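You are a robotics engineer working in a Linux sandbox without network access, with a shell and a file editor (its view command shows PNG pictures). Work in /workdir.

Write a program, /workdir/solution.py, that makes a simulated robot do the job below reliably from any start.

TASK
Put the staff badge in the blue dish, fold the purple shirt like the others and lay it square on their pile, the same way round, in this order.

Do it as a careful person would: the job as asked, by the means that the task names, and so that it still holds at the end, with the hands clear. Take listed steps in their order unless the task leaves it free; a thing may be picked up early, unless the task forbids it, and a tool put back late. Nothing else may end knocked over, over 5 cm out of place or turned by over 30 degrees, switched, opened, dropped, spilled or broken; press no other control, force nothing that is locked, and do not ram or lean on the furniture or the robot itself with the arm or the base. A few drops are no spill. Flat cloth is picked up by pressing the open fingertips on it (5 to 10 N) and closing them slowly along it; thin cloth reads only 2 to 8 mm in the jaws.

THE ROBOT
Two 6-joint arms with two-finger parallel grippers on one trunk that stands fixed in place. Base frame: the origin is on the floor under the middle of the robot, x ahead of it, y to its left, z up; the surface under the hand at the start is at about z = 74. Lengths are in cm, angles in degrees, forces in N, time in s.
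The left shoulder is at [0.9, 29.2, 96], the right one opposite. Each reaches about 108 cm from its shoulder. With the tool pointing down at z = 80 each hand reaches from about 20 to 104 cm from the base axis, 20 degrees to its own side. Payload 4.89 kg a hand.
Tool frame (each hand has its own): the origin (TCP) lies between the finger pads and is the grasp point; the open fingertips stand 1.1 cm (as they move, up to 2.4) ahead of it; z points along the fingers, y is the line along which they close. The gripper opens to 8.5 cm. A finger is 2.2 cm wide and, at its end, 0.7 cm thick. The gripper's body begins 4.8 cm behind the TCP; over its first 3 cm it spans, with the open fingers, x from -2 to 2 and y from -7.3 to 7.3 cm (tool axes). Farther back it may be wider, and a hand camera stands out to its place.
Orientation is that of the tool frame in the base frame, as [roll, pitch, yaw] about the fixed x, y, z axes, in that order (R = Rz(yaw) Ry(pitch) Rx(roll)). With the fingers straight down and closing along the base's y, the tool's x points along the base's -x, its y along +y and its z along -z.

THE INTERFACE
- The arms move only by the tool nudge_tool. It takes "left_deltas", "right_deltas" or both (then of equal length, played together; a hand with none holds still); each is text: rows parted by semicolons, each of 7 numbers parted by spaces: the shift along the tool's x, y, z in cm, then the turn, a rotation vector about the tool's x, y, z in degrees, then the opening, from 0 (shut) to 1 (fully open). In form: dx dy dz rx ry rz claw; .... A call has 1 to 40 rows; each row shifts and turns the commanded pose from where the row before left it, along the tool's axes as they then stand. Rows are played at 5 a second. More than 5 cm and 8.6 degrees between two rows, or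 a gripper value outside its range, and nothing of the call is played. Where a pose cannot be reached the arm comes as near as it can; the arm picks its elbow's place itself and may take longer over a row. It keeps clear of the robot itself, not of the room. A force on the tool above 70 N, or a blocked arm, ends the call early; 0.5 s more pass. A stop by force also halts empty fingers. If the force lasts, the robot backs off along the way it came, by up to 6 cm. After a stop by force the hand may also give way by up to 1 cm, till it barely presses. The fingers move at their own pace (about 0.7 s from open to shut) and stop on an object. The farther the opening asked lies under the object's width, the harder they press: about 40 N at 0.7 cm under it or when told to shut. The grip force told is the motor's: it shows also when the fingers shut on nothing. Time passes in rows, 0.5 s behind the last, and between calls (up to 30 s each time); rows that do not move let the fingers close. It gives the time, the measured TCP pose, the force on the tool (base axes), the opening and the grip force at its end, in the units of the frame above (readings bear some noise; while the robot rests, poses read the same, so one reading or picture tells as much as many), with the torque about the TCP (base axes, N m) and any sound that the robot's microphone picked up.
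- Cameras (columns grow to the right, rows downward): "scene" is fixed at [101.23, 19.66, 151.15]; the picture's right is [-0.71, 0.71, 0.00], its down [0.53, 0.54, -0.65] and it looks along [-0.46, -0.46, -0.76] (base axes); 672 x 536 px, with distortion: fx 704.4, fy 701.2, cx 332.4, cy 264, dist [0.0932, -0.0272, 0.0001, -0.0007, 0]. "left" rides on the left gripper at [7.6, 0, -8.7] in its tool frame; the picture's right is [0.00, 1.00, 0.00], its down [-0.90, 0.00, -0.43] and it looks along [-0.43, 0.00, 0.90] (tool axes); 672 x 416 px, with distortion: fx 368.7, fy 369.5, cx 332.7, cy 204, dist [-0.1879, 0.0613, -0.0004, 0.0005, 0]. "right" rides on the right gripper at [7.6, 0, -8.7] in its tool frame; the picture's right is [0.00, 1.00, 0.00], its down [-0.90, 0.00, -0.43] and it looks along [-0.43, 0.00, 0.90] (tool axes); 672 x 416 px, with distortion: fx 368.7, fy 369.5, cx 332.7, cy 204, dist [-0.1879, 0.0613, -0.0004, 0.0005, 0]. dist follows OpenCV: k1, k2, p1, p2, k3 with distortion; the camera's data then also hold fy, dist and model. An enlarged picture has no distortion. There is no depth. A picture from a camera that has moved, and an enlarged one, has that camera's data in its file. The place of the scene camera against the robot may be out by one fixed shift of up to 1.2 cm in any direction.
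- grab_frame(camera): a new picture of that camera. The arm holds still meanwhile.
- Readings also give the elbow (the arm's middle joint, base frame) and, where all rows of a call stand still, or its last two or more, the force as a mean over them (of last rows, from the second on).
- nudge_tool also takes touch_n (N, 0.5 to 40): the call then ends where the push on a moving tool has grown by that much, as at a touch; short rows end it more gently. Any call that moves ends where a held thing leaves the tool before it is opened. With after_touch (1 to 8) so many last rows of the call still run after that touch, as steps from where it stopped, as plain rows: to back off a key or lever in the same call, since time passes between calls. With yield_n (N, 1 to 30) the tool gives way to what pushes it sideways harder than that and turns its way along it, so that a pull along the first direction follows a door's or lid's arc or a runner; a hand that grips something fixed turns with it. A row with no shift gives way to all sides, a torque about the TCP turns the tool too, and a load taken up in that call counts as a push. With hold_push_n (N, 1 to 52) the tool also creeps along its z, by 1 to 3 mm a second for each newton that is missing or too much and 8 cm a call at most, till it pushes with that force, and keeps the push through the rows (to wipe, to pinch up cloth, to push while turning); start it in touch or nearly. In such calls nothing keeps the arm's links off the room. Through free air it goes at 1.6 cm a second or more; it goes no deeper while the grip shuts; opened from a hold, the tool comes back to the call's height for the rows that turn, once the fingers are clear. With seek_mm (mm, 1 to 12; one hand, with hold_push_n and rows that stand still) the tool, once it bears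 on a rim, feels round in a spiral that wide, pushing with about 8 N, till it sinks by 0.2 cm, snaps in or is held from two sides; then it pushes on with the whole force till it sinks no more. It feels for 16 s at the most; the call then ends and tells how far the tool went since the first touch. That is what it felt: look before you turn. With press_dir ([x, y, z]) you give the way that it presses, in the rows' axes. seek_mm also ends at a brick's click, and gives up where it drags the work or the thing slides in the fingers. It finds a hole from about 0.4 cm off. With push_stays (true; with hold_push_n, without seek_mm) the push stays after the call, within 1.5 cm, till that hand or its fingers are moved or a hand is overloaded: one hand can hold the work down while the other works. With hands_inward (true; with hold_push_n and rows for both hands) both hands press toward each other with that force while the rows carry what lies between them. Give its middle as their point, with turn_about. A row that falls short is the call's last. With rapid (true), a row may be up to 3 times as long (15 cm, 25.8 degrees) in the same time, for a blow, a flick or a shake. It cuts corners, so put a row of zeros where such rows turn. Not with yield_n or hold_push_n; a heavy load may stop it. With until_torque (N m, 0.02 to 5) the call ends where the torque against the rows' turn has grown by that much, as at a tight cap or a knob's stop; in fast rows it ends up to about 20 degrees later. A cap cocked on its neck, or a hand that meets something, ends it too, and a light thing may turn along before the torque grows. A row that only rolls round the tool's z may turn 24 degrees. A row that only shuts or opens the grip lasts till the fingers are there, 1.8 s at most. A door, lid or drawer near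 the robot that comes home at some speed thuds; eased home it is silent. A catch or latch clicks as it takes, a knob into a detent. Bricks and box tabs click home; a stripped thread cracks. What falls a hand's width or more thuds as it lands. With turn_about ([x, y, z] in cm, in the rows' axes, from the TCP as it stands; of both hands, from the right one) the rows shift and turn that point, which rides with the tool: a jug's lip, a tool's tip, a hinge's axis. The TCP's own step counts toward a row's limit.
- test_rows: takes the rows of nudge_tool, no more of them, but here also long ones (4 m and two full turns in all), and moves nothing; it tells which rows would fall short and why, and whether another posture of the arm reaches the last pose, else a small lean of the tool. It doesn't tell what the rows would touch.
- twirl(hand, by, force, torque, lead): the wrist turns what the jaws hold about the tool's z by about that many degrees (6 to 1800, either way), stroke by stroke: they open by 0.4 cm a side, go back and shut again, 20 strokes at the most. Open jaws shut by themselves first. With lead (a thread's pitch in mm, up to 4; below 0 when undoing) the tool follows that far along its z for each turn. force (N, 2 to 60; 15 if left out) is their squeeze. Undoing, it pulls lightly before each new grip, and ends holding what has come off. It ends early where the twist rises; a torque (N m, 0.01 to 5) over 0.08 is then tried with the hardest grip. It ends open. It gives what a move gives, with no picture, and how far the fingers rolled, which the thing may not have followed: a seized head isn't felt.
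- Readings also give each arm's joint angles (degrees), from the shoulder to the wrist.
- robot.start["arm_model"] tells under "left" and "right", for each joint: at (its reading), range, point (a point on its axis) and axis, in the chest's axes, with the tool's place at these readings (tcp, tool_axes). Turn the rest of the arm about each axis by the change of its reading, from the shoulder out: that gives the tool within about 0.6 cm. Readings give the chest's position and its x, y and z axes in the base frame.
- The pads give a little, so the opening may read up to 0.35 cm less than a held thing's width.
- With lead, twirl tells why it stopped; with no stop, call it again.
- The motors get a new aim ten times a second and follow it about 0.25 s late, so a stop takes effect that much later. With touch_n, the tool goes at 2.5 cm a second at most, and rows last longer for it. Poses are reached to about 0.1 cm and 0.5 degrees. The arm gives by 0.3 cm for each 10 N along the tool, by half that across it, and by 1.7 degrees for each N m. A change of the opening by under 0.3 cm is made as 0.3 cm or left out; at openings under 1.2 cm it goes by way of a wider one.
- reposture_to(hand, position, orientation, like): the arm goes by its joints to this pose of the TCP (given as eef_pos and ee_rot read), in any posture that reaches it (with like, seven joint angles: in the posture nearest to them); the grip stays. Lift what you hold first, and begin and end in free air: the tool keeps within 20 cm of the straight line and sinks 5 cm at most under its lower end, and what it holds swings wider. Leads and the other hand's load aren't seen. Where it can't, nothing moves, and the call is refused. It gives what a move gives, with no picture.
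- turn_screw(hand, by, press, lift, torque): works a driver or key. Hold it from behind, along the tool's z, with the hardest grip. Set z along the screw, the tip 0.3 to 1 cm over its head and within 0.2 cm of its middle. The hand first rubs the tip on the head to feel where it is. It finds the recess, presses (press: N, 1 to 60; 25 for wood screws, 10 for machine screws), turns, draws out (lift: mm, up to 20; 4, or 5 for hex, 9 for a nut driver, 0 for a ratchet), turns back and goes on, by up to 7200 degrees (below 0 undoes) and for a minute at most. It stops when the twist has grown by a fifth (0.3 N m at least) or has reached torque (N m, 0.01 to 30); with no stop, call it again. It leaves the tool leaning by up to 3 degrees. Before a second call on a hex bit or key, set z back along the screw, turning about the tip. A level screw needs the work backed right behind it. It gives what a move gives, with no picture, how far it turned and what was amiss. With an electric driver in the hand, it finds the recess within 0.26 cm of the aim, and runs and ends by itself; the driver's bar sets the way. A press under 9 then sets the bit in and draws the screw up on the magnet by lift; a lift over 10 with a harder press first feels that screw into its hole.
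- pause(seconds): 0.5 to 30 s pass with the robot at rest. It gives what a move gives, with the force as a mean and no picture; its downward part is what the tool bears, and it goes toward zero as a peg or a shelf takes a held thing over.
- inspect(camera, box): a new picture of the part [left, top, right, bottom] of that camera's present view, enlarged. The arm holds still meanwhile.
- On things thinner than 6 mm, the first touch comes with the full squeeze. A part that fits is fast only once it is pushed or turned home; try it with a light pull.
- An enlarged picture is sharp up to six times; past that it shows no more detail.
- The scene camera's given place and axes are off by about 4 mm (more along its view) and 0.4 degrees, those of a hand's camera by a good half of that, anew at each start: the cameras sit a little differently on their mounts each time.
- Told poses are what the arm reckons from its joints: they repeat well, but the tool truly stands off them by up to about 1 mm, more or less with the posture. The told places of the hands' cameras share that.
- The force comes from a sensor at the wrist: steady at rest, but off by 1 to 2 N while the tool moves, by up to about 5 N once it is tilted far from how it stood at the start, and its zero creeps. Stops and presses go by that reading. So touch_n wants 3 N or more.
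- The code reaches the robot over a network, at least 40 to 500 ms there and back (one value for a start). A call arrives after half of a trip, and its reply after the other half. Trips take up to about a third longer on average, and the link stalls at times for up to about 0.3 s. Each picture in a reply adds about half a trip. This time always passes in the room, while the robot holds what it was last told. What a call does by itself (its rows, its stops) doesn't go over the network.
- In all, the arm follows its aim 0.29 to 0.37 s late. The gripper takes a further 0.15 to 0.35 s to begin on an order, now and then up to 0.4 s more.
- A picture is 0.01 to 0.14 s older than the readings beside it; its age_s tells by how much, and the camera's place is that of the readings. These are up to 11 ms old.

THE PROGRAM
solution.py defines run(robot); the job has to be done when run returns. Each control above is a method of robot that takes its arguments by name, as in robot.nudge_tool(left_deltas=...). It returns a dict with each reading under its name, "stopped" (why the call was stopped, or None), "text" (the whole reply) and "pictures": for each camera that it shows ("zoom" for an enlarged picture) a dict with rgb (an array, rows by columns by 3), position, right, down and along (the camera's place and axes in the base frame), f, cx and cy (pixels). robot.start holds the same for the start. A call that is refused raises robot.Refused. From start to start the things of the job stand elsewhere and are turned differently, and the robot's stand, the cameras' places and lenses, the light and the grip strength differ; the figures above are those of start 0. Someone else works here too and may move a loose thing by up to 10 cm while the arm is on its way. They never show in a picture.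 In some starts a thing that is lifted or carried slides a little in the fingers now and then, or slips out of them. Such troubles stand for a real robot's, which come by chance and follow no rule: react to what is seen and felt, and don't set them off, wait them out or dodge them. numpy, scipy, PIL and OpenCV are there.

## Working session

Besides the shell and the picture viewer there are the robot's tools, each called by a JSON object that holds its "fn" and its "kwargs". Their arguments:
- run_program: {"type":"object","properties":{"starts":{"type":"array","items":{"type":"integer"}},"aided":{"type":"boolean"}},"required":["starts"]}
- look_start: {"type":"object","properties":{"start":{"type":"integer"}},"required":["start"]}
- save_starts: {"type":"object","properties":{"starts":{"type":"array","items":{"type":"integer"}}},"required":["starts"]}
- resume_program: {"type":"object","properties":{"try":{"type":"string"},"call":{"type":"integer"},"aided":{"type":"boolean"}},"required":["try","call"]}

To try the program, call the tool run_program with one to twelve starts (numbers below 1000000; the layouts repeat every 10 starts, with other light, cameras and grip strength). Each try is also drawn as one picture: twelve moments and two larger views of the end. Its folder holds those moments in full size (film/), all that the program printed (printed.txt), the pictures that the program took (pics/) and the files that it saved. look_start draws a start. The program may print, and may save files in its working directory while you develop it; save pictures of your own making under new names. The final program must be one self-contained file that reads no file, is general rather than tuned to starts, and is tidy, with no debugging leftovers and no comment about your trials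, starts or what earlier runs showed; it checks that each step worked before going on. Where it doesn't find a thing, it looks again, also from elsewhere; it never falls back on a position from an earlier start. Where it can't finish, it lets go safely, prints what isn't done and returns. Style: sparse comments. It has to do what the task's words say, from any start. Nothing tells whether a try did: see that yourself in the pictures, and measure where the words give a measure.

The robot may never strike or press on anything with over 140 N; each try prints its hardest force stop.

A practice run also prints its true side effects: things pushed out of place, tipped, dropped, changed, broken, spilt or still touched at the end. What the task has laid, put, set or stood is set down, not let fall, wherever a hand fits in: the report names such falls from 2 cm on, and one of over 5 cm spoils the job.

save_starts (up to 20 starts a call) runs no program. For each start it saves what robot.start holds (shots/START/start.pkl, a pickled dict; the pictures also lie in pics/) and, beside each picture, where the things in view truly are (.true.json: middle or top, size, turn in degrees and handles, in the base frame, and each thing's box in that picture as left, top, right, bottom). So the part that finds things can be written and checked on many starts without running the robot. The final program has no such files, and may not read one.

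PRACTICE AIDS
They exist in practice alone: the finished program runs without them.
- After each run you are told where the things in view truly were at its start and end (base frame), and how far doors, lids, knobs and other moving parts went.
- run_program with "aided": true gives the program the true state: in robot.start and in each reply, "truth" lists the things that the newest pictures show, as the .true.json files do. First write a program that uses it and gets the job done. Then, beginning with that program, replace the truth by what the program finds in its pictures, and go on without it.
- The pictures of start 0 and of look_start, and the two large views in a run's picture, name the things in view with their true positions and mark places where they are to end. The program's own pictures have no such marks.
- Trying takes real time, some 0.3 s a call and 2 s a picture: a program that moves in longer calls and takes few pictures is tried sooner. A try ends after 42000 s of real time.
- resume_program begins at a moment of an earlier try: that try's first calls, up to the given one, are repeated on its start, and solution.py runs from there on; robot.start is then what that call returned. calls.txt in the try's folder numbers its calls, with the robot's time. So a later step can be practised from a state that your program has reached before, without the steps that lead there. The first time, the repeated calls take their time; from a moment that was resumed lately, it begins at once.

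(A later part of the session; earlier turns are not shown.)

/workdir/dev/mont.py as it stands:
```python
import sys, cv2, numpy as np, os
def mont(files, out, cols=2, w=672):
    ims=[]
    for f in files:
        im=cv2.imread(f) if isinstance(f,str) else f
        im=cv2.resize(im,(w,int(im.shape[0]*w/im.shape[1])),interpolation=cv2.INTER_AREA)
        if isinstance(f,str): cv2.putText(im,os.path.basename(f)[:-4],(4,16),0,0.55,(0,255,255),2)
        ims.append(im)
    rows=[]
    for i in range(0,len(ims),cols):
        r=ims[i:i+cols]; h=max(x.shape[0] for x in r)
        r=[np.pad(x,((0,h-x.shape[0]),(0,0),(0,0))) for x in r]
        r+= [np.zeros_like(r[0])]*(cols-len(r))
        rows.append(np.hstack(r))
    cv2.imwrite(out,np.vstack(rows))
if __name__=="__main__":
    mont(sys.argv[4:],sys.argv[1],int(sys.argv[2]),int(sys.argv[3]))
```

```bash
cd /workdir/dev; cat core.py hook.py x1.py
```

```text
import itertools
import math
from collections import namedtuple

import cv2
import numpy as np
from scipy import ndimage
from scipy.spatial.transform import Rotation

HANDS = ("left", "right")
SIDE = {"left": 1, "right": -1}
OTHER = {"left": "right", "right": "left"}
AHEAD, LEFT, UP = np.eye(3)
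JAW = 8.5
CAM_AT = np.array([7.6, 0, -8.7])
CAM_AXES = np.array([[0, 1, 0], [-0.903, 0, -0.43], [-0.43, 0, 0.903]]).T


class Trouble(Exception):
    """A step did not work."""


def vec(*a):
    return np.array(a, float)


def unit(v):
    return np.asarray(v, float) / (np.linalg.norm(v) + 1e-12)


def along(heading):
    return vec(math.cos(math.radians(heading)), math.sin(math.radians(heading)), 0)


def turn(axis, degrees):
    return Rotation.from_rotvec(unit(axis) * degrees, degrees=True).as_matrix()


def down(yaw=0.0, lean=0.0, toward=0.0):
    """Fingers down, turned by yaw about the vertical, their tips leaned toward a heading."""
    return turn(along(toward - 90), lean) @ turn(UP, yaw) @ np.diag([-1.0, 1.0, -1.0])


def facing(heading, lean, roll=0.0):
    """Fingers leaned toward a heading; at roll 0 the jaws are level and the camera is underneath."""
    return down(heading + roll, lean, heading)


def aim(eye, target, fingers=AHEAD):
    """The pose that has the hand camera look from eye at target, the fingers on the given side of the picture."""
    a = unit(target - eye)
    d = unit(fingers - a * (a @ fingers))
    r = Rotation.from_matrix(np.column_stack([np.cross(d, a), d, a]) @ CAM_AXES.T).as_matrix()
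    return eye - r @ CAM_AT, r


def gaze(r, target, distance, rise=0.2):
    """The pose of orientation r that shows target above the fingers."""
    return target - r @ (distance * unit(CAM_AXES @ (0, -rise, 1)) + CAM_AT), r


def reach(opening):
    """How far the fingertips stand ahead of the TCP."""
    return 2.4 - 5.7 * (1 - math.sqrt(1 - (max(0, opening / 2 - 0.62) / 5.7) ** 2))


def tips(point, r, opening=0.0):
    """The pose that has the middle of the fingertips at a point."""
    return point - r[:, 2] * reach(opening), r, opening


def lag(z, sag=3.0):
    """How much nearer a slack cloth's end is when it is held at a height than when it lies."""
    return math.sqrt(z * z + 2 * sag * z) - sag * math.acosh(1 + z / sag)


def posture(hand, p, r):
    """An arm's joint angles, its spare reach, and how far right its elbow or wrist gets."""
    mirror = vec(1, -SIDE[hand], 1)
    base = vec(6, -42, 96)
    z, x = r[:, 2] * mirror, r[:, 0] * mirror
    w = p * mirror - 24.2 * z - base
    radius = math.sqrt(max(w[0] ** 2 + w[1] ** 2 - 13.4 ** 2, 1e-6))
    q1 = math.degrees(math.atan2(w[1], w[0]) - math.atan2(13.4, radius))
    out, across = along(q1), along(q1 + 90)
    u = unit(np.cross(z, across))
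    a, b = radius - 10 * u @ out, w[2] - 10 * u[2]
    span = math.hypot(a, b)
    q3 = math.acos(np.clip((span ** 2 - 42.5 ** 2 - 39.2 ** 2) / (2 * 42.5 * 39.2), -1, 1))
    q2 = math.atan2(a, b) - math.atan2(39.2 * math.sin(q3), 42.5 + 39.2 * math.cos(q3))
    rest = [q2, q3, q2 + q3 - math.atan2(-u[2], u @ out), math.acos(np.clip(z @ across, -1, 1)),
            math.atan2(np.cross(-u, x) @ z, -u @ x)]
    right = min((base[1] + k * out[1]) * mirror[1] for k in (a, 42.5 * math.sin(q2)))
    return vec(q1, *np.degrees(rest)), 81.7 - span if radius > 6 else -99, right


def margin(hand, pose, wall):
    """Roughly how many cm a pose is clear of the arm's limits and of the wall."""
    q, spare, right = posture(hand, *pose[:2])
    return min(spare - 0.3, right - wall - 8, (159 - q[2]) / 3, (268 - q[3]) / 3, (q[3] + 60) / 3,
               (72 - abs(q[4] - 90)) / 3, (174 - abs(q[5])) / 3)


def turning(hand, start, end):
    """The turn between two poses as a function of progress, rolling the way the wrist allows."""
    (p, r), (q, s) = start[:2], end[:2]
    z = r.T @ s[:, 2]
    swing = unit(np.cross(UP, z)) * math.acos(np.clip(z[2], -1, 1))
    roll = Rotation.from_matrix(Rotation.from_rotvec(-swing).as_matrix() @ r.T @ s).as_rotvec(degrees=True)[2]

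    def at(f):
        return r @ Rotation.from_rotvec(swing * f).as_matrix() @ turn(UP, roll * f)

    if abs(roll) > 15:
        wrist = [posture(hand, p + f * (q - p), at(f))[0][5] for f in np.linspace(0, 1, 7)]
        if np.abs(np.diff(wrist)).max() > 200:
            roll -= math.copysign(360, roll)
    return at, math.hypot(math.degrees(np.linalg.norm(swing)), roll)


class Rig:
    """The robot, moved by legs: dicts of hand -> (position, orientation, opening), None where unchanged."""

    def __init__(self, robot):
        self.robot = robot
        self.take(robot.start)
        self.asked = {h: min(JAW, self.width(h)) if self.width(h) > 1.5 else 0.0 for h in HANDS}

    def take(self, reply):
        self.last = reply
        self.pos = {h: vec(*reply[h + "_eef_pos"]) for h in HANDS}
        self.rot = {h: Rotation.from_euler("xyz", reply[h + "_ee_rot"], degrees=True).as_matrix() for h in HANDS}

    def width(self, hand):
        return self.last[hand + "_grip_width"]

    def force(self, hand):
        return vec(*self.last[hand + "_wrist_force"])

    def tip(self, hand):
        return self.pos[hand] + self.rot[hand][:, 2] * reach(self.width(hand))

    def plan(self, legs, step, spin):
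        state = {h: (self.pos[h], self.rot[h], self.asked[h]) for h in HANDS}
        path = {h: [] for h in HANDS if any(h in leg for leg in legs)}
        for leg in legs:
            count, moves = leg.get("rows", 1), {}
            for h in path:
                goal = tuple(old if new is None else new for old, new in zip(state[h], (*leg.get(h, ()), *[None] * 3)))
                at, angle = turning(h, state[h], goal)
                far = np.linalg.norm(goal[0] - state[h][0])
                count = max(count, math.ceil(far / leg.get("step", step) - 1e-6), math.ceil(angle / spin - 1e-6))
                moves[h], state[h] = (state[h], goal, at), goal
            for h, ((p, _, c), (q, _, d), at) in moves.items():
                path[h] += [(p + f * (q - p), at(f), c + f * (d - c)) for f in np.arange(1, count + 1) / count]
        return path

    def rows(self, hand, poses):
        p, r, rows = self.pos[hand], self.rot[hand], []
        for q, s, opening in poses:
            row = (*r.T @ (q - p), *Rotation.from_matrix(r.T @ s).as_rotvec(degrees=True), np.clip(opening / JAW, 0, 1))
            rows.append(" ".join("%.3f" % v for v in row))
            p, r = q, s
        return "; ".join(rows)

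    def go(self, *legs, step=4.5, spin=8.0, most=22, **options):
        """Plays the legs, in calls of at most so many rows; gives the reason if the robot stopped early."""
        path = self.plan(legs, step, spin)
        count = max(map(len, path.values()))
        size = math.ceil(count / math.ceil(count / (40 if options else most)))
        for i in range(0, count, size):
            part = {h: poses[i:i + size] for h, poses in path.items()}
            self.take(self.robot.nudge_tool(**{h + "_deltas": self.rows(h, v) for h, v in part.items()}, **options))
            self.asked.update({h: poses[-1][2] for h, poses in part.items()})
            if self.last["stopped"]:
                return self.last["stopped"]

    def look(self, camera):
        pic = dict(self.robot.grab_frame(camera=camera)["pictures"][camera], on_hand=camera != "scene")
        return {**pic, **{k: vec(*pic[k]) for k in ("position", "right", "down", "along")}}


import os, re, time, pickle
T0 = time.time()
np.set_printoptions(precision=1, suppress=True, linewidth=200)
def fmt(v):
    if isinstance(v, (float, np.floating)): return "%.1f" % v
    if isinstance(v, dict): return "{" + ", ".join("%s:%s" % (k, fmt(x)) for k, x in v.items()) + "}"
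    if isinstance(v, (list, tuple, np.ndarray)): return "(" + " ".join(fmt(x) for x in v) + ")"
    return str(v)
NUM = re.findall(r"start(\d+)", os.getcwd())
NUM = int(NUM[-1]) if NUM else -1
KEEP = ("table", "edge", "wall", "pile_top", "pile", "heap", "dish", "lane", "half", "fold", "width_wanted", "length_wanted", "beside_pile")
def skeleton(hand, p, r):
    m = vec(1, -SIDE[hand], 1); base = vec(6, -42, 96)
    q = np.radians(posture(hand, p, r)[0])
    out, across = along(math.degrees(q[0])), along(math.degrees(q[0]) + 90)
    z = r[:, 2] * m; w2 = p * m - 24.2 * z
    el = base + 42.5 * (math.sin(q[1]) * out + math.cos(q[1]) * UP)
    w1 = w2 - 10 * unit(np.cross(z, across)) - 13.4 * across
    w1b = w1 + 13.4 * across
    segs = [("upper", base + 13.8 * across, el + 13.8 * across, 5.5), ("elbow", el - 4 * across, el + 16 * across, 6), ("fore", el, w1, 4.2),
            ("w1", w1 - 2 * across, w1b, 4.5), ("w2", w1b + 0.3 * (w1b - w2), w2, 4.5), ("w3", w2 - 3 * z, p * m - 10 * z, 4.5)]
    segs = [(n, a * m, b * m, k) for n, a, b, k in segs]
    return segs + [("jaw", p + r @ (0, -5, -6), p + r @ (0, 5, -6), 2.5), ("fing", p + r @ (0, 0, -6), p + r @ (0, 0, 2), 2), ("cam", p + r @ (4, 0, -10), p + r @ (10, 0, -10), 2.8)]
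def gap(L, R):
    t = np.linspace(0, 1, 9)[:, None]
    A, B = skeleton("left", *L[:2]), skeleton("right", *R[:2])
    return min((np.linalg.norm((a + t * (b - a))[:, None] - (c + t * (d - c))[None], axis=2).min() - k - l, n, m) for n, a, b, k in A for m, c, d, l in B)
class Dev(Job):
    calls = 0
    check = False
    def note(self, *what):
        s = " | ".join("%s %s w%.2f F%s" % (h[0], fmt(self.tip(h)), self.width(h), fmt(self.force(h))) for h in HANDS)
        print("#%d t%.0f r%.0f" % (self.calls, self.last["t"], time.time() - T0), " ".join(fmt(w) for w in what), "||", s, flush=True)
        if what[0] in self.snap:
            self.look("scene"); self.shirt()
    snap = ()
    def shirt(self):
        for t in self.truth:
            if t["name"] == "purple work shirt":
                print("    true own", fmt(t["own_corners"]), "neck", fmt(t["neck"]), "top", t["top_z"], flush=True)
                return t
    def look(self, camera):
        self.calls += 1
        r = self.robot.grab_frame(camera=camera)
        self.truth = r.get("truth", [])
        pic = dict(r["pictures"][camera], on_hand=camera != "scene")
        return {**pic, **{k: vec(*pic[k]) for k in ("position", "right", "down", "along")}}
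    slow = 0
    def take(self, reply):
        now = time.time()
        if hasattr(self, "t_last"):
            self.calls += 1
            if now - self.t_last > 330: print("    SLOW #%d %.0f s" % (self.calls, now - self.t_last))
        self.t_last = now
        Job.take(self, reply)
    def go(self, *legs, step=4.5, spin=8.0, **options):
        path = self.plan(legs, step, spin)
        for h, poses in path.items():
            m = [margin(h, p, getattr(self, "wall", -58.5)) for p in poses]
            if min(m) < -0.7:
                i = int(np.argmin(m)); q, sp, rt = posture(h, *poses[i][:2])
                print("    WARN #%d" % self.calls, h, "row %d/%d m %.1f" % (i, len(m), m[i]), fmt(poses[i][0]), fmt(q), "spare %.1f right %.1f" % (sp, rt))
        if self.check:
            n = max(map(len, path.values()))
            g = [gap(*(path[h][i] if h in path else (self.pos[h], self.rot[h]) for h in HANDS)) for i in range(n)]
            i = min(range(n), key=lambda k: g[k][0])
            if g[i][0] < 3: print("    WARN #%d near row %d/%d" % (self.calls, i, n), fmt(g[i]))
        out = Job.go(self, *legs, step=step, spin=spin, **options)
        if out and "as was asked" not in out: print("    STOP #%d" % self.calls, out[:110])
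        elif not out:
            for h, poses in path.items():
                if np.linalg.norm(poses[-1][0] - self.pos[h]) > 0.9: print("    SHORT #%d" % self.calls, h, fmt(poses[-1][0]), fmt(self.pos[h]))
        return out
    def save(self):
        pickle.dump({k: (tuple(getattr(self, k)) if k in ("pile", "dish") else getattr(self, k)) for k in KEEP if hasattr(self, k)}, open("/workdir/tmp/state_%d.pkl" % NUM, "wb"))
    def load(self):
        for k, v in pickle.load(open("/workdir/tmp/state_%d.pkl" % NUM, "rb")).items():
            setattr(self, k, Box(*v) if k in ("pile", "dish") else v)
    forced = 0
    def force_retry(self):
        self.forced += 1
        return self.forced <= FORCE
    def pile_views(self):
        t = self.shirt(); print("    final", t and {k: t[k] for k in t if k in ("centre", "size", "yaw", "top_z")})
        m = vec(*self.pile.mid, self.pile_top)
        self.go({"left": (*aim(m + vec(-16, 22, 44), m + vec(2, 0, 0)), JAW), "right": (*aim(m + vec(-28, -36, 17), m + vec(0, 0, 0), LEFT), JAW)})
        self.look("right")
        self.go({"right": (vec(58, -25, 105), down(), JAW)})
        self.go({"left": (*aim(m + vec(-40, 6, 14), m + vec(0, 0, 0), -LEFT), JAW)})
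        self.look("left")
    def peek(self):
        self.go({"right": self.overhead("right", self.edge + 12, self.lane, 44)})
        self.look("right")
    def top_views(self):
        e = self.edge
        self.go({h: self.overhead(h, e + 14, self.lane + SIDE[h] * 15, 52) for h in HANDS})
        pics = {h: self.look(h) for h in HANDS}
        self.shirt()
        return pics


FORCE = 0
def run(robot):
    globals().update(VARIANT.get(NUM, {}))
    print("variant", VARIANT.get(NUM))
    j = Dev(robot)
    j.snap = ("hem laid", "corner", "side hang", "side laid", "laid", "raised", "lifted", "swung")
    try:
        j.stow_badge(j.survey())
        j.choose_lane(2.5); j.take_cuffs(); j.lay_hem()
        j.choose_lane(); j.save(); print("lane", j.lane)
        d = j.take_hem()
        if FORCE:
            j.carry({h: (j.pos[h] + vec(1, 0, 14),) for h in HANDS}); j.set_down(); j.look("scene"); j.note("end"); return
        j.lay_face_down(d)
        j.save()
        mid = j.fold_on_table(j.take_side()); print("mid", fmt(mid))
        j.take_crease(mid); j.fold_on_pile()
        try: j.check_pile()
        except Trouble as t: print("CHECK", t)
        j.pile_views()
    except Trouble as t:
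        print("TROUBLE", t); j.look("scene"); j.shirt()
    j.note("end")

LOW = [(0.5, 1.2, 0.4), (1.2, 5, 0)]
OUT = [(1.5, 0, 0.6), (5, 0.5, 0.6)]
B = dict(DEPTH=3.2); C = dict(PIN=0.5, DEPTH=4.6); S = dict(SHEAR=1.5); O = dict(LEAVE=OUT)
VARIANT = {60: {}, 61: B | S, 63: S | O, 65: C | O, 66: B | O, 67: C | S, 68: S, 69: B, 70: C | S | O, 72: O, 74: C, 78: B | S | O}
```

```bash
cd /workdir/dev; cat vis.py; cat fin.py st2.py
```

```text
def project(pic, points):
    d = np.asarray(points, float) - pic["position"]
    depth = d @ pic["along"]
    x, y = (d @ pic[k] / np.maximum(depth, 1e-3) for k in ("right", "down"))
    r2 = x * x + y * y
    k1, k2, p1, p2, k3 = pic.get("dist", (0,) * 5)
    gain = 1 + r2 * (k1 + r2 * (k2 + r2 * k3))
    u = pic["f"] * (x * gain + 2 * p1 * x * y + p2 * (r2 + 2 * x * x)) + pic["cx"]
    v = pic.get("fy", pic["f"]) * (y * gain + p1 * (r2 + 2 * y * y) + 2 * p2 * x * y) + pic["cy"]
    return np.where(((depth > 0.5) & (r2 < 1.9))[..., None], np.stack([u, v], -1), -1e3)


def rays(pic, pixels):
    lens = np.array([[pic["f"], 0, pic["cx"]], [0, pic.get("fy", pic["f"]), pic["cy"]], [0, 0, 1]])
    flat = cv2.undistortPoints(np.asarray(pixels, float).reshape(-1, 1, 2), lens, vec(*pic.get("dist", (0,) * 5)))[:, 0]
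    d = flat[:, :1] * pic["right"] + flat[:, 1:] * pic["down"] + pic["along"]
    return d / np.linalg.norm(d, axis=1, keepdims=True)


def colours(pic):
    """Per pixel: log red/green, log blue/green, log brightness, and 1 where the fingers don't hide the view."""
    if "colours" not in pic:
        c = np.log(cv2.GaussianBlur(np.asarray(pic["rgb"], np.float32), (0, 0), 0.7) + 6)
        a, b, light = c[..., 0] - c[..., 1], c[..., 2] - c[..., 1], c.mean(-1)
        dull = (abs(a) < 0.2) & (abs(b) < 0.2) & (a - b < 0.3)
        dull[:225] = False
        parts, _ = ndimage.label(ndimage.binary_opening(dull, iterations=2))
        low = parts[-4]
        fingers = ndimage.binary_dilation(np.isin(parts, low[low > 0]), iterations=3) & pic.get("on_hand", False)
        pic["colours"] = np.dstack([a, b, light, ~fingers]).astype(np.float32)
    return pic["colours"]


def purple(c):
    return (c[..., 0] > 0.12) & (c[..., 1] > 0.22)


def disc(radius):
    n = int(round(radius))
    return cv2.getStructuringElement(cv2.MORPH_ELLIPSE, (2 * n + 1, 2 * n + 1))


class TopView:
    """A picture laid flat on a level plane; rows run along x and columns along y."""

    def __init__(self, pic, z, box, scale=4):
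        self.pic, self.z, self.scale = pic, z, scale
        self.x, self.y = np.meshgrid(*(np.arange(lo, hi, 1 / scale) for lo, hi in box), indexing="ij")
        uv = project(pic, np.dstack([self.x, self.y, np.full_like(self.x, z)])).astype(np.float32)
        c = cv2.remap(colours(pic), uv[..., 0], uv[..., 1], cv2.INTER_LINEAR)
        self.a, self.b, self.light = c[..., 0], c[..., 1], c[..., 2]
        self.seen = c[..., 3] > 0.9
        self.cloth = purple(c) & self.seen

    def opened(self, mask, cm):
        return cv2.morphologyEx(mask.astype(np.uint8), cv2.MORPH_OPEN, disc(cm * self.scale)) > 0

    def closed(self, mask, cm):
        return cv2.morphologyEx(mask.astype(np.uint8), cv2.MORPH_CLOSE, disc(cm * self.scale)) > 0

    def depth(self, mask):
        return ndimage.distance_transform_edt(mask) / self.scale

    def area(self, mask):
        return mask.sum() / self.scale ** 2

    def points(self, mask):
        return np.column_stack([self.x[mask], self.y[mask]])

    def best(self, score):
        i = np.unravel_index(np.argmax(score), score.shape)
        return vec(self.x[i], self.y[i])

    def blobs(self, mask, least, most=1e9):
        """Filled regions within an area range, the largest first."""
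        parts, _ = ndimage.label(ndimage.binary_fill_holes(mask))
        sizes = np.bincount(parts.ravel())[1:] / self.scale ** 2
        return [parts == i + 1 for i in np.argsort(-sizes) if least <= sizes[i] <= most]

    def whole(self, mask):
        rim = ndimage.binary_dilation(mask, iterations=2)
        return self.seen[rim].mean() > 0.995 and not (rim[[0, -1]].any() or rim[:, [0, -1]].any())

    def box(self, mask):
        """The tightest rectangle round a region; its yaw is that of the longer side."""
        mid, (p, q), angle = cv2.minAreaRect(self.points(mask).astype(np.float32))
        yaw = (angle + (0 if p >= q else 90) + 90) % 180 - 90
        long, short = max(p, q), min(p, q)
        return Box(vec(*mid), long, short, yaw, self.area(mask) / max(long * short, 1e-6))

    def squared(self, mask):
        """A folded shirt's rectangle, turned as its two sides run."""
        b, points = self.box(mask), self.points(mask)
        mid, yaw = b.mid, b.yaw
        for _ in range(2):
            axes = np.array([along(yaw)[:2], along(yaw + 90)[:2]])
            s, t = axes @ (points - mid).T
            marks = np.linspace(-0.4, 0.33, 12) * b.long
            sides = np.array([np.percentile(t[abs(s - m) < 0.6], (0, 100)) for m in marks])
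            slope, offset = np.polyfit(marks, sides.mean(1), 1)
            mid, yaw = mid + vec((s.min() + s.max()) / 2, offset) @ axes, yaw + math.degrees(slope)
        return Box(mid, np.ptp(s), np.median(np.diff(sides)), yaw, b.fill)


Box = namedtuple("Box", "mid long short yaw fill")
ROOM = ((35, 125), (-100, 80))


def around(point, half):
    return (point[0] - half, point[0] + half), (point[1] - half, point[1] + half)


def find_dish(pic, table, box):
    v = TopView(pic, table + 1.8, box, 4 if box[1][1] - box[1][0] > 40 else 10)
    blue = v.closed((v.a < 0.02) & (v.b > 0.3) & (v.b > 0.55 + 0.15 * v.a) & v.seen, 0.6)
    for blob in v.blobs(v.opened(ndimage.binary_fill_holes(blue), 1.0), 60, 190):
        b = v.box(blob)
        if b.fill > 0.8 and b.long < 2 * b.short and v.whole(blob):
            return b


def find_badge(pic, z, box, plain=False):
    """The white block with a green band, its middle at height z."""
    v = TopView(pic, z, box, 5 if box[1][1] - box[1][0] > 40 else 12)
    green = (v.a < -0.12) & (v.b < 0.12) & v.seen
    warmth = v.a - v.b
    wood = (warmth > 0.3) & (v.a > 0.05) & v.seen
    if not wood.any():
        return None
    white = (abs(v.a) < 0.2) & (v.b < 0.27) & (warmth < np.median(warmth[wood]) - 0.26) & v.seen
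    white &= v.light > np.median(v.light[wood]) + 0.1
    found = []
    for blob in v.blobs(v.opened(ndimage.binary_fill_holes(v.closed(green | white, 0.35)), 0.6), 8, 42):
        b = v.box(blob)
        if b.fill > 0.72 and 4.2 < b.long < 8.5 and b.short < 5.8 and (0.03 < green[blob].mean() < 0.5 or plain):
            found.append(b)
    return min(found, key=lambda b: abs(b.long / b.short - 1.6) / 4 - b.fill, default=None)


def find_band(pic, point):
    """The middle of the green band on a badge that is held about a point."""
    v = TopView(pic, point[2], around(point, 5), 12)
    bands = v.blobs(v.closed((v.a < -0.2) & (v.b < 0.05), 0.3), 2, 9)
    return vec(*v.box(bands[0]).mid, point[2]) if bands else point


def find_table(pic, z, sample):
    """The table top's mask, by its colour next to a point on it."""
    v = TopView(pic, z, ROOM)
    near = (np.hypot(v.x - sample[0], v.y - sample[1]) < 22) & v.seen & ~v.cloth
    a, b = np.median(v.a[near]), np.median(v.b[near])
    top = v.opened((v.a > 0.4 * a) & (v.b < 0.62 * b) & (v.b > b - 0.35) & v.seen, 0.5)
    return v, max(v.blobs(top, 0), key=lambda m: (m & near).sum()) & top


def table_limits(v, top):
    """Where the table's front edge and its right end are."""
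    cols = np.flatnonzero(top.sum(0) > 5 * v.scale)
    first = top[:, cols].argmax(0)
    clear = v.seen[np.maximum(first - 4, 0), cols]
    edge = np.percentile(v.x[first[clear], 0], 35)
    rows = np.flatnonzero((v.x[:, 0] > edge + 3) & (v.x[:, 0] < edge + 25) & top.any(1))
    return edge, np.percentile(v.y[0, top[rows].argmax(1)], 15)


def find_garments(pic, table):
    """The pile's rectangle and the middle of the loose shirt."""
    v = TopView(pic, table + 3, ROOM, 3)
    pile = heap = None
    for blob in v.blobs(v.opened(v.cloth, 0.7), 150):
        b = v.box(blob)
        if b.fill > 0.87 and v.whole(blob):
            pile = pile or b
        elif heap is None and b.fill < 0.84:
            heap = v.points(blob).mean(0)
    return pile, heap


def match_height(pics, mid, half, heights):
    """The height at which two pictures agree best about a patch."""
    scores = []
    for z in heights:
        views = [TopView(p, z, around(mid, half), 3) for p in pics]
        both = views[0].seen & views[1].seen
        marks = [(v.light - cv2.GaussianBlur(v.light, (0, 0), 8))[both] for v in views]
        scores.append(np.corrcoef(*marks)[0, 1] if both.sum() > 200 else -1)
    return heights[int(np.argmax(scores))], max(scores)


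def find_lobe(v, blob):
    """The middle of the nearest part that sticks out of a heap."""
    bulk = v.opened(blob, 0.62 * v.depth(blob).max())
    depth = v.depth(blob)
    lobes = v.blobs(v.opened(blob & ~bulk, 1.0), 14)
    spots = [v.points(m & (depth > min(2.6, depth[m].max() - 0.4))).mean(0) for m in lobes]
    return sorted(spots, key=lambda p: p[0])


class SideView:
    """A picture laid on an upright plane through a spot; low is the lower outline of the cloth in it."""

    def __init__(self, pic, spot, heading=None, heights=(60, 175)):
        self.eye, self.spot = pic["position"], vec(*spot[:2], 0)
        self.across = unit(np.cross(UP, self.spot - self.eye)) if heading is None else along(heading + 90)
        self.s, self.z = np.arange(-32, 32, 0.25), np.arange(*heights, 0.25)
        uv = project(pic, self.spot + self.s[:, None, None] * self.across + self.z[:, None] * UP).astype(np.float32)
        c = cv2.remap(colours(pic), uv[..., 0], uv[..., 1], cv2.INTER_LINEAR)
        self.seen = c[..., 3] > 0.9
        parts, count = ndimage.label(ndimage.binary_opening(purple(c) & self.seen))
        weight = ndimage.sum(np.ones_like(parts) * (self.z - self.z[0]), parts, range(1, count + 2))
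        self.cloth = parts == 1 + np.argmax(weight)
        self.low = np.where(self.cloth.any(1), self.z[self.cloth.argmax(1)], np.inf)

    def point(self, i):
        return self.spot + self.s[i] * self.across + self.low[i] * UP

    def ray(self, i):
        return unit(self.point(i) - self.eye)

    def lobe(self, i, rise):
        """The first and last column of the lobe that ends in column i, up to a height above its end."""
        runs, _ = ndimage.label(self.low <= self.low[i] + rise)
        return np.flatnonzero(runs == runs[i])[[0, -1]]

    def free(self, i):
        """How far up the lobe hangs apart from the rest."""
        return min(self.low[max(i - 22, 0):i + 1].max(), self.low[i:i + 23].max(), self.low[i] + 9) - self.low[i]

    def ends(self):
        """The columns in which the outline points down."""
        found = []
        for i in np.flatnonzero((self.low == ndimage.minimum_filter1d(self.low, 13)) & np.isfinite(self.low)):
            a, b = np.clip(self.lobe(i, 0.3), i - 6, i + 6)
            if self.seen[i, max(self.cloth[i].argmax() - 3, 0)] and all(abs((a + b) // 2 - k) > 7 for k in found):
                found.append((a + b) // 2)
        return found


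End = namedtuple("End", "point free heading")


def hanging_ends(pics, axis):
    """The ends of a hanging cloth that several pictures share, the lowest first, each with its clearest view."""
    views = [SideView(p, axis) for p in pics]
    matches = []
    for columns in itertools.product(*(v.ends() + [None] for v in views)):
        used = [(v, i) for v, i in zip(views, columns) if i is not None]
        if len(used) > 1:
            sides = [(np.eye(3) - np.outer(v.ray(i), v.ray(i)), v.eye) for v, i in used]
            point = np.linalg.solve(sum(m for m, _ in sides), sum(m @ eye for m, eye in sides))
            miss = max(np.linalg.norm(m @ (point - eye)) for m, eye in sides)
            if miss < 0.35 * len(used) + 0.3 and np.linalg.norm(point[:2] - axis) < 20:
                matches.append((miss - 2 * len(used), point, used))
    ends, taken = [], []
    for _, point, used in sorted(matches, key=lambda m: m[0]):
        if not any(u in taken for u in used):
            taken += used
            v, i = max(used, key=lambda u: u[0].free(u[1]))
            ends.append(End(point, v.free(i), math.degrees(math.atan2(*v.ray(i)[1::-1]))))
    return sorted(ends, key=lambda e: e.point[2])
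import sys,glob
from cam import *
from mont import mont
OFF={0:(0,0),1:(0,0),5:(0,0),2:(5,-5),7:(5,-5),3:(5,-15),4:(0,-10),6:(0,-10),8:(0,-10),9:(0,-10)}
ims=[]
for d in sorted(glob.glob('../runs/%s_start*'%sys.argv[1])):
    n=int(d.split('start')[-1]); ox,oy=OFF[n%10]
    f=sorted(glob.glob(d+'/pics/*_left.png'))[-2]
    im=ortho(load(f),80.5,54+ox,104+ox,5+oy,55+oy,9)[:,:,::-1].copy()
    cv2.putText(im,str(n),(30,40),0,1,(0,255,255),2)
    ims.append(im)
mont(ims,'../tmp/m.png',int(sys.argv[2]) if len(sys.argv)>2 else 4,450)
import sys,glob,re
from cam import *
from mont import mont
OFF={0:(0,0),1:(0,0),5:(0,0),2:(5,-5),7:(5,-5),3:(5,-15),4:(0,-10),6:(0,-10),8:(0,-10),9:(0,-10)}
# st2.py run starts cam idx,idx cols width [raw | x0 x1 y0 y1 z]
ims=[]
for n in sys.argv[2].split(','):
    d='../runs/%s_start%s'%(sys.argv[1],n); n=int(n); ox,oy=OFF[n%10]
    fs=sorted(glob.glob(d+'/pics/*_%s.png'%sys.argv[3]))
    for k in sys.argv[4].split(','):
        f=fs[int(k)]
        if len(sys.argv)==8: im=cv2.imread(f)
        else:
            b=list(map(float,sys.argv[7:12])) if len(sys.argv)>8 else [50,105,-50,22,75]
            im=ortho(load(f),b[4],b[0]+ox,b[1]+ox,b[2]+oy,b[3]+oy,9)[:,:,::-1].copy()
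        cv2.putText(im,"%d %s"%(n,f[-13:-4]),(30,40),0,1,(0,255,255),2)
        ims.append(im)
mont(ims,'../tmp/m.png',int(sys.argv[5]),int(sys.argv[6]))
```

```bash
cd /workdir/dev; sed -n 262,345p job.py; ls ../runs | tail -14; ls ../runs/022_start63 ../runs/022_start63/* | head -30; python3 fin.py 022 4
```

```text
        r = facing(-bearing, 60)
        return vec(*HANG_AXIS, self.table + 43) - 38 * along(-bearing) - r @ CAM_AT, r, JAW

    def hang(self, twist):
        """Lifts the shirt clear and gives the ends that hang lowest."""
        top = tips(vec(*HANG_AXIS, self.table + 96), facing(20 + twist, 90))
        stopped = self.go({"right": top, "left": self.watch(104)}, {"rows": 3}, most=14)
        need(not stopped and self.holding("right"), "the shirt slipped or snagged")
        pics = [self.look("left")]
        for bearing in (82, 60):
            self.go({"left": self.watch(bearing)})
            pics.append(self.look("left"))
        ends = hanging_ends(pics, HANG_AXIS)
        self.note("tips", ends)
        return ends

    def catch(self, end):
        """Takes a hanging end in the air, one finger going between it and the rest."""
        r, across = facing(end.heading, 60), along(end.heading + 90)
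        p = end.point + 3.6 * UP + 0.7 * along(end.heading)
        self.go({"left": (p - 11 * r[:, 2] - 8 * along(end.heading), r, JAW)}, {"left": (p - 11 * r[:, 2] - 2 * along(end.heading),)})
        v = SideView(self.look("left"), end.point, end.heading)
        i = min(v.ends(), key=lambda k: np.linalg.norm(v.point(k) - end.point), default=None)
        if i is not None and np.linalg.norm(v.point(i) - end.point) < 4:
            sides = np.clip(v.s[v.lobe(i, 3.0)], v.s[i] - 3.2, v.s[i] + 3.2)
            out = np.sign((end.point[:2] - HANG_AXIS) @ across[:2])
            p = p + across * out * max(sides.mean() * out, (sides * out).min() + JAW / 2 - 0.9)
            self.note("catch", v.point(i), sides, p)
        self.go({"left": (p - 7 * r[:, 2],)}, {"left": (p,)}, step=3)
        self.go({"left": (p + 0.4 * r[:, 2], None, 0.0)}, {"rows": 4})
        return self.holding("left")

    def half_span(self):
        return (self.tip("left")[1] - self.tip("right")[1]) / 2

    def pair(self, x, z, half, rots, drop=0.0, **leg):
        """A leg for both hands, their fingertips side by side; z counts from the table, and the left is lower by drop."""
        return {h: tips(vec(x, self.lane + SIDE[h] * half, self.table + z - SIDE[h] * drop / 2), rots[h]) for h in HANDS} | leg

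    def leaning(self, lean, spots, roll=0.0):
        """Both hands leaned ahead, each turned aside as far as the given places need."""
        def score(hand, r):
            return self.clear(hand, *(tips(vec(x, self.lane + SIDE[hand] * half, self.table + z), r) for x, z, half in spots))

        return {h: first((facing(heading, lean, -SIDE[h] * roll) for heading in (0, -10, -20, 10, -30, -40, 20)),
                         lambda r: score(h, r)) for h in HANDS}

    def choose_lane(self, shift=0.0):
        a = math.radians(self.dish.yaw)
        dish = self.dish.mid[1] + (self.dish.long * abs(math.sin(a)) + self.dish.short * abs(math.cos(a))) / 2
        self.lane = self.beside_pile - np.clip((self.beside_pile - dish) / 2 + 1.5, 26.5, 29) + shift

    def lower_hem(self):
        """Spreads the cuffs and lowers the shirt in front of the table; tells whether its hem hangs there."""
        e = self.edge
        rots = self.leaning(55, [(e - 8, 41, 36), (e + 18, 30, 36), (e + 12, 60, 37)])
        if self.go(self.pair(e + 12, 60, 30, rots), most=14) or not self.holding(*HANDS):
            return False
        self.go(self.pair(e + 12, 60, 38, rots), step=0.4, touch_n=3.5)
        half = self.half_span() - 0.8
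        self.note("span", 2 * half)
        self.carry(self.pair(e - 4, 58, half, rots), self.pair(e - 8, 56, half, rots, step=2), self.pair(e - 8, CUFF_TO_HEM, half, rots, step=3))
        v = SideView(self.look("scene"), vec(e - 8, self.lane), 0, (self.table + 3, self.table + 7))
        self.note("hem down", v.cloth[abs(v.s) < 14].mean())
        if v.cloth[abs(v.s) < 14].mean() > 0.7 and not self.force_retry():
            return True
        self.carry(self.pair(e - 8, 58, half, rots))
        return False

    def force_retry(self):
        return False

    def take_cuffs(self):
        """Hangs the shirt from one cuff and catches the other, until it hangs open from both."""
        need(any(self.pick_shirt() for _ in range(3)), "the shirt could not be picked up")
        self.go({"right": (self.pos["right"] + vec(-5, 0, 35), facing(20, 30)), "left": self.watch(80)}, most=14)
        for twist in (0, -20, -35, 15, -20):
            ends = self.hang(twist)
            lobes = [e for e in ends[1:] if e.point[2] < ends[0].point[2] + 15]
            if not lobes:
                continue
            if self.catch(max(lobes, key=lambda e: np.linalg.norm((e.point - ends[0].point)[:2]))):
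                caught = {h: (self.pos[h], self.rot[h]) for h in HANDS}
                if self.lower_hem():
021_start62
021_start64
022_start60
022_start61
022_start63
022_start65
022_start66
022_start67
022_start68
022_start69
022_start70
022_start72
022_start74
022_start78
../runs/022_start63/printed.txt
../runs/022_start63/solution.py

../runs/022_start63:
pics
printed.txt
solution.py

../runs/022_start63/pics:
000_left.json
000_left.png
000_right.json
000_right.png
000_scene.json
000_scene.png
002_left.json
002_left.png
003_right.json
003_right.png
013_left.json
013_left.png
018_right.json
018_right.png
026_right.json
026_right.png
032_right.json
032_right.png
035_right.json
035_right.png
046_left.json
```

View /workdir/tmp/m.png

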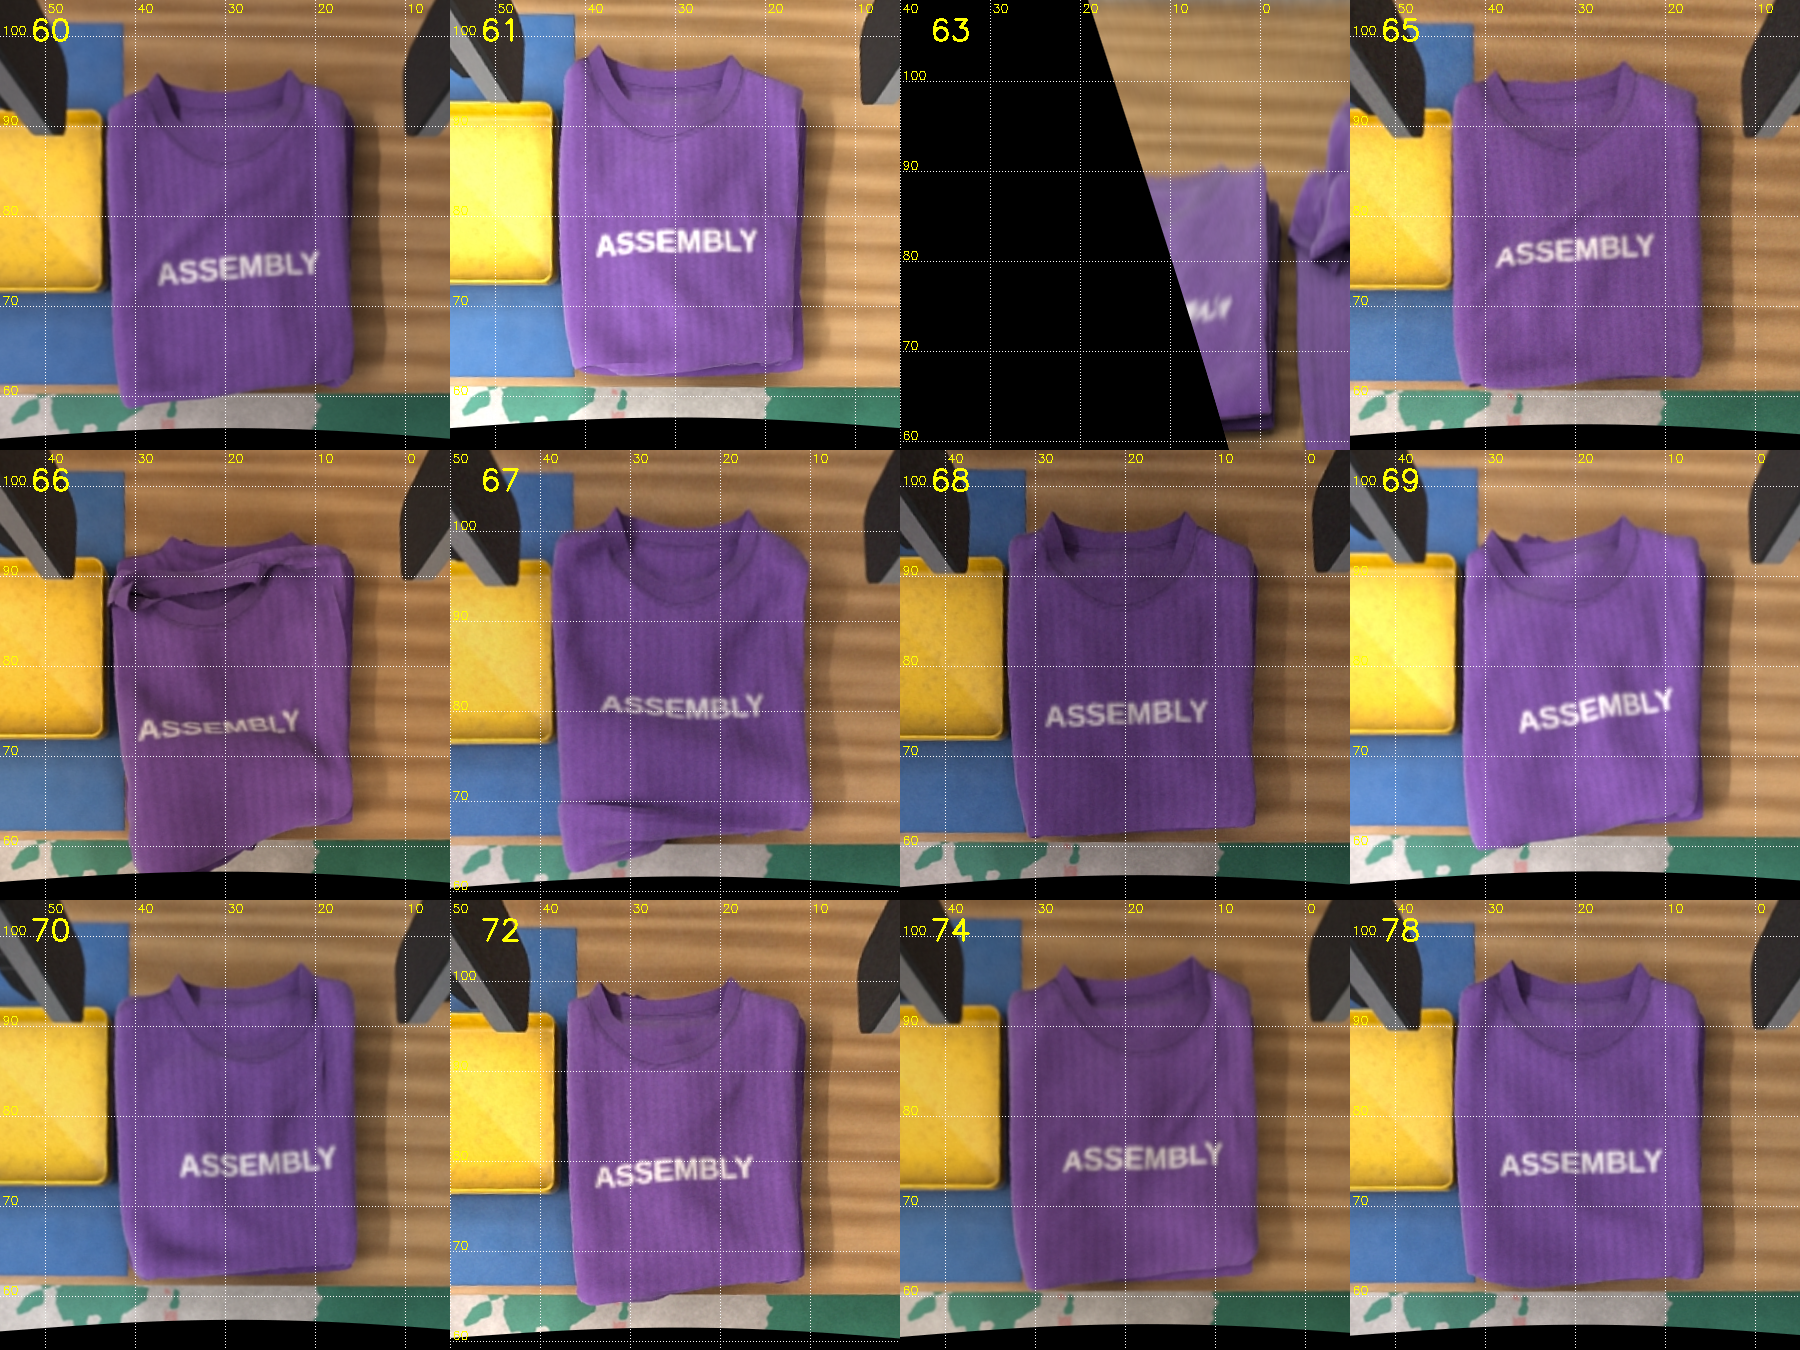

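```bash
cd /workdir/dev; sed -n 345,362p job.py; tail -12 ../runs/022_start63/printed.txt | cut -c1-250
```

```text
                if self.lower_hem():
                    return
                self.go(caught, most=14)
            self.let_go(["left"], JAW, 14)
        raise Trouble("the shirt could not be spread by its cuffs")

    def lay_hem(self):
        """From the cuffs: lays the hem over the front edge and drops the rest behind it."""
        e, half, rots = self.edge, self.half_span(), dict(self.rot)
        low = self.leaning(45, [(e + 31, 7, 19), (e + 32.5, 22, half - 1)])
        self.carry(self.pair(e + 5, CUFF_TO_HEM, half, rots), self.pair(e + 19, 36.5, half, rots),
                   self.pair(e + 32.5, 25, half - 1, low), self.pair(e + 31, 7, 19, low), step=3.5)
        self.go({h: (self.pos[h] + 0.5 * UP, None, 5.0) for h in HANDS}, {h: (self.pos[h] + 2 * UP,) for h in HANDS} | {"rows": 3},
                {h: (self.pos[h] + vec(-6, 0, 16),) for h in HANDS})

    def front_pictures(self, hands):
        targets = {h: vec(self.edge, self.lane + SIDE[h] * 15, self.table) for h in hands}
        self.go({h: (*aim(t + vec(-24, SIDE[h] * 5, 26), t, -SIDE[h] * LEFT), JAW) for h, t in targets.items()})
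#82 t180 r6186 laid -15.6 (-0.2 -0.8 -1.2 -1.3 -1.3 -1.2 -0.8) (34.0 34.9 35.4 36.9 36.6 32.3 20.8) || l (58.5 20.9 106.0) w8.53 F(0.4 -0.3 -0.1) | r (82.3 -18.9 108.0) w8.53 F(-0.3 -0.4 0.5)
    true own ((63.9 -24.2 56.9) (73.6 -11.2 74.2) (71.0 -23.8 74.1) (63.1 -38.2 52.5)) neck (66.9 -9.9 74.2) top 77.4
#83 t180 r6189 cross (-15.9 -15.5 -14.9 -14.6 -14.1 -13.9) || l (58.5 20.9 106.0) w8.53 F(0.4 -0.3 -0.1) | r (82.3 -18.9 108.0) w8.53 F(-0.3 -0.4 0.5)
#86 t192 r6588 pressed || l (82.6 -10.6 74.7) w5.20 F(-0.5 1.4 7.0) | r (94.3 -33.0 74.5) w5.25 F(-1.6 -0.9 9.2)
#87 t195 r6860 crease || l (80.6 -11.8 74.8) w0.75 F(4.4 1.7 11.2) | r (92.2 -34.3 74.7) w0.73 F(3.0 2.7 15.7)
    SHORT #88 right (90.6 -35.1 83.1) (90.5 -35.2 82.2)
#88 t196 r7059 raised || l (78.7 -12.9 80.0) w0.73 F(0.3 -0.1 -1.9) | r (90.3 -35.4 79.8) w0.68 F(-0.6 0.0 0.4)
    true own ((64.2 -23.6 56.0) (74.0 -11.0 74.2) (70.1 -24.0 74.1) (63.4 -37.3 51.0)) neck (66.4 -9.8 74.3) top 82.8
    SLOW #90 374 s
#91 t201 r7594 lifted || l (70.1 -18.4 110.7) w0.68 F(0.8 0.4 -1.9) | r (78.5 -41.7 110.7) w0.68 F(-0.6 -0.1 0.1)
    true own ((72.0 -13.9 74.4) (70.0 -14.7 103.7) (73.2 -22.8 92.9) (64.0 -26.6 64.7)) neck (66.8 -11.4 99.1) top 113.7
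    SLOW #93 375 s
```

```bash
cd /workdir/dev; python3 st2.py 022 60,61,65,66,67,68,69,70,72,74,78 right -2 4 450 50 102 -38 18 76; cp ../tmp/m.png ../tmp/m1.png; python3 st2.py 022 60,61,65,66,67,68,69,70,72,74,78 left -1 3 600 raw; cp ../tmp/m.png ../tmp/m2.png; python3 st2.py 022 60,61,65,66,67,68,69,70,72,74,78 right -1 3 600 raw
```

```text
(no output)
```

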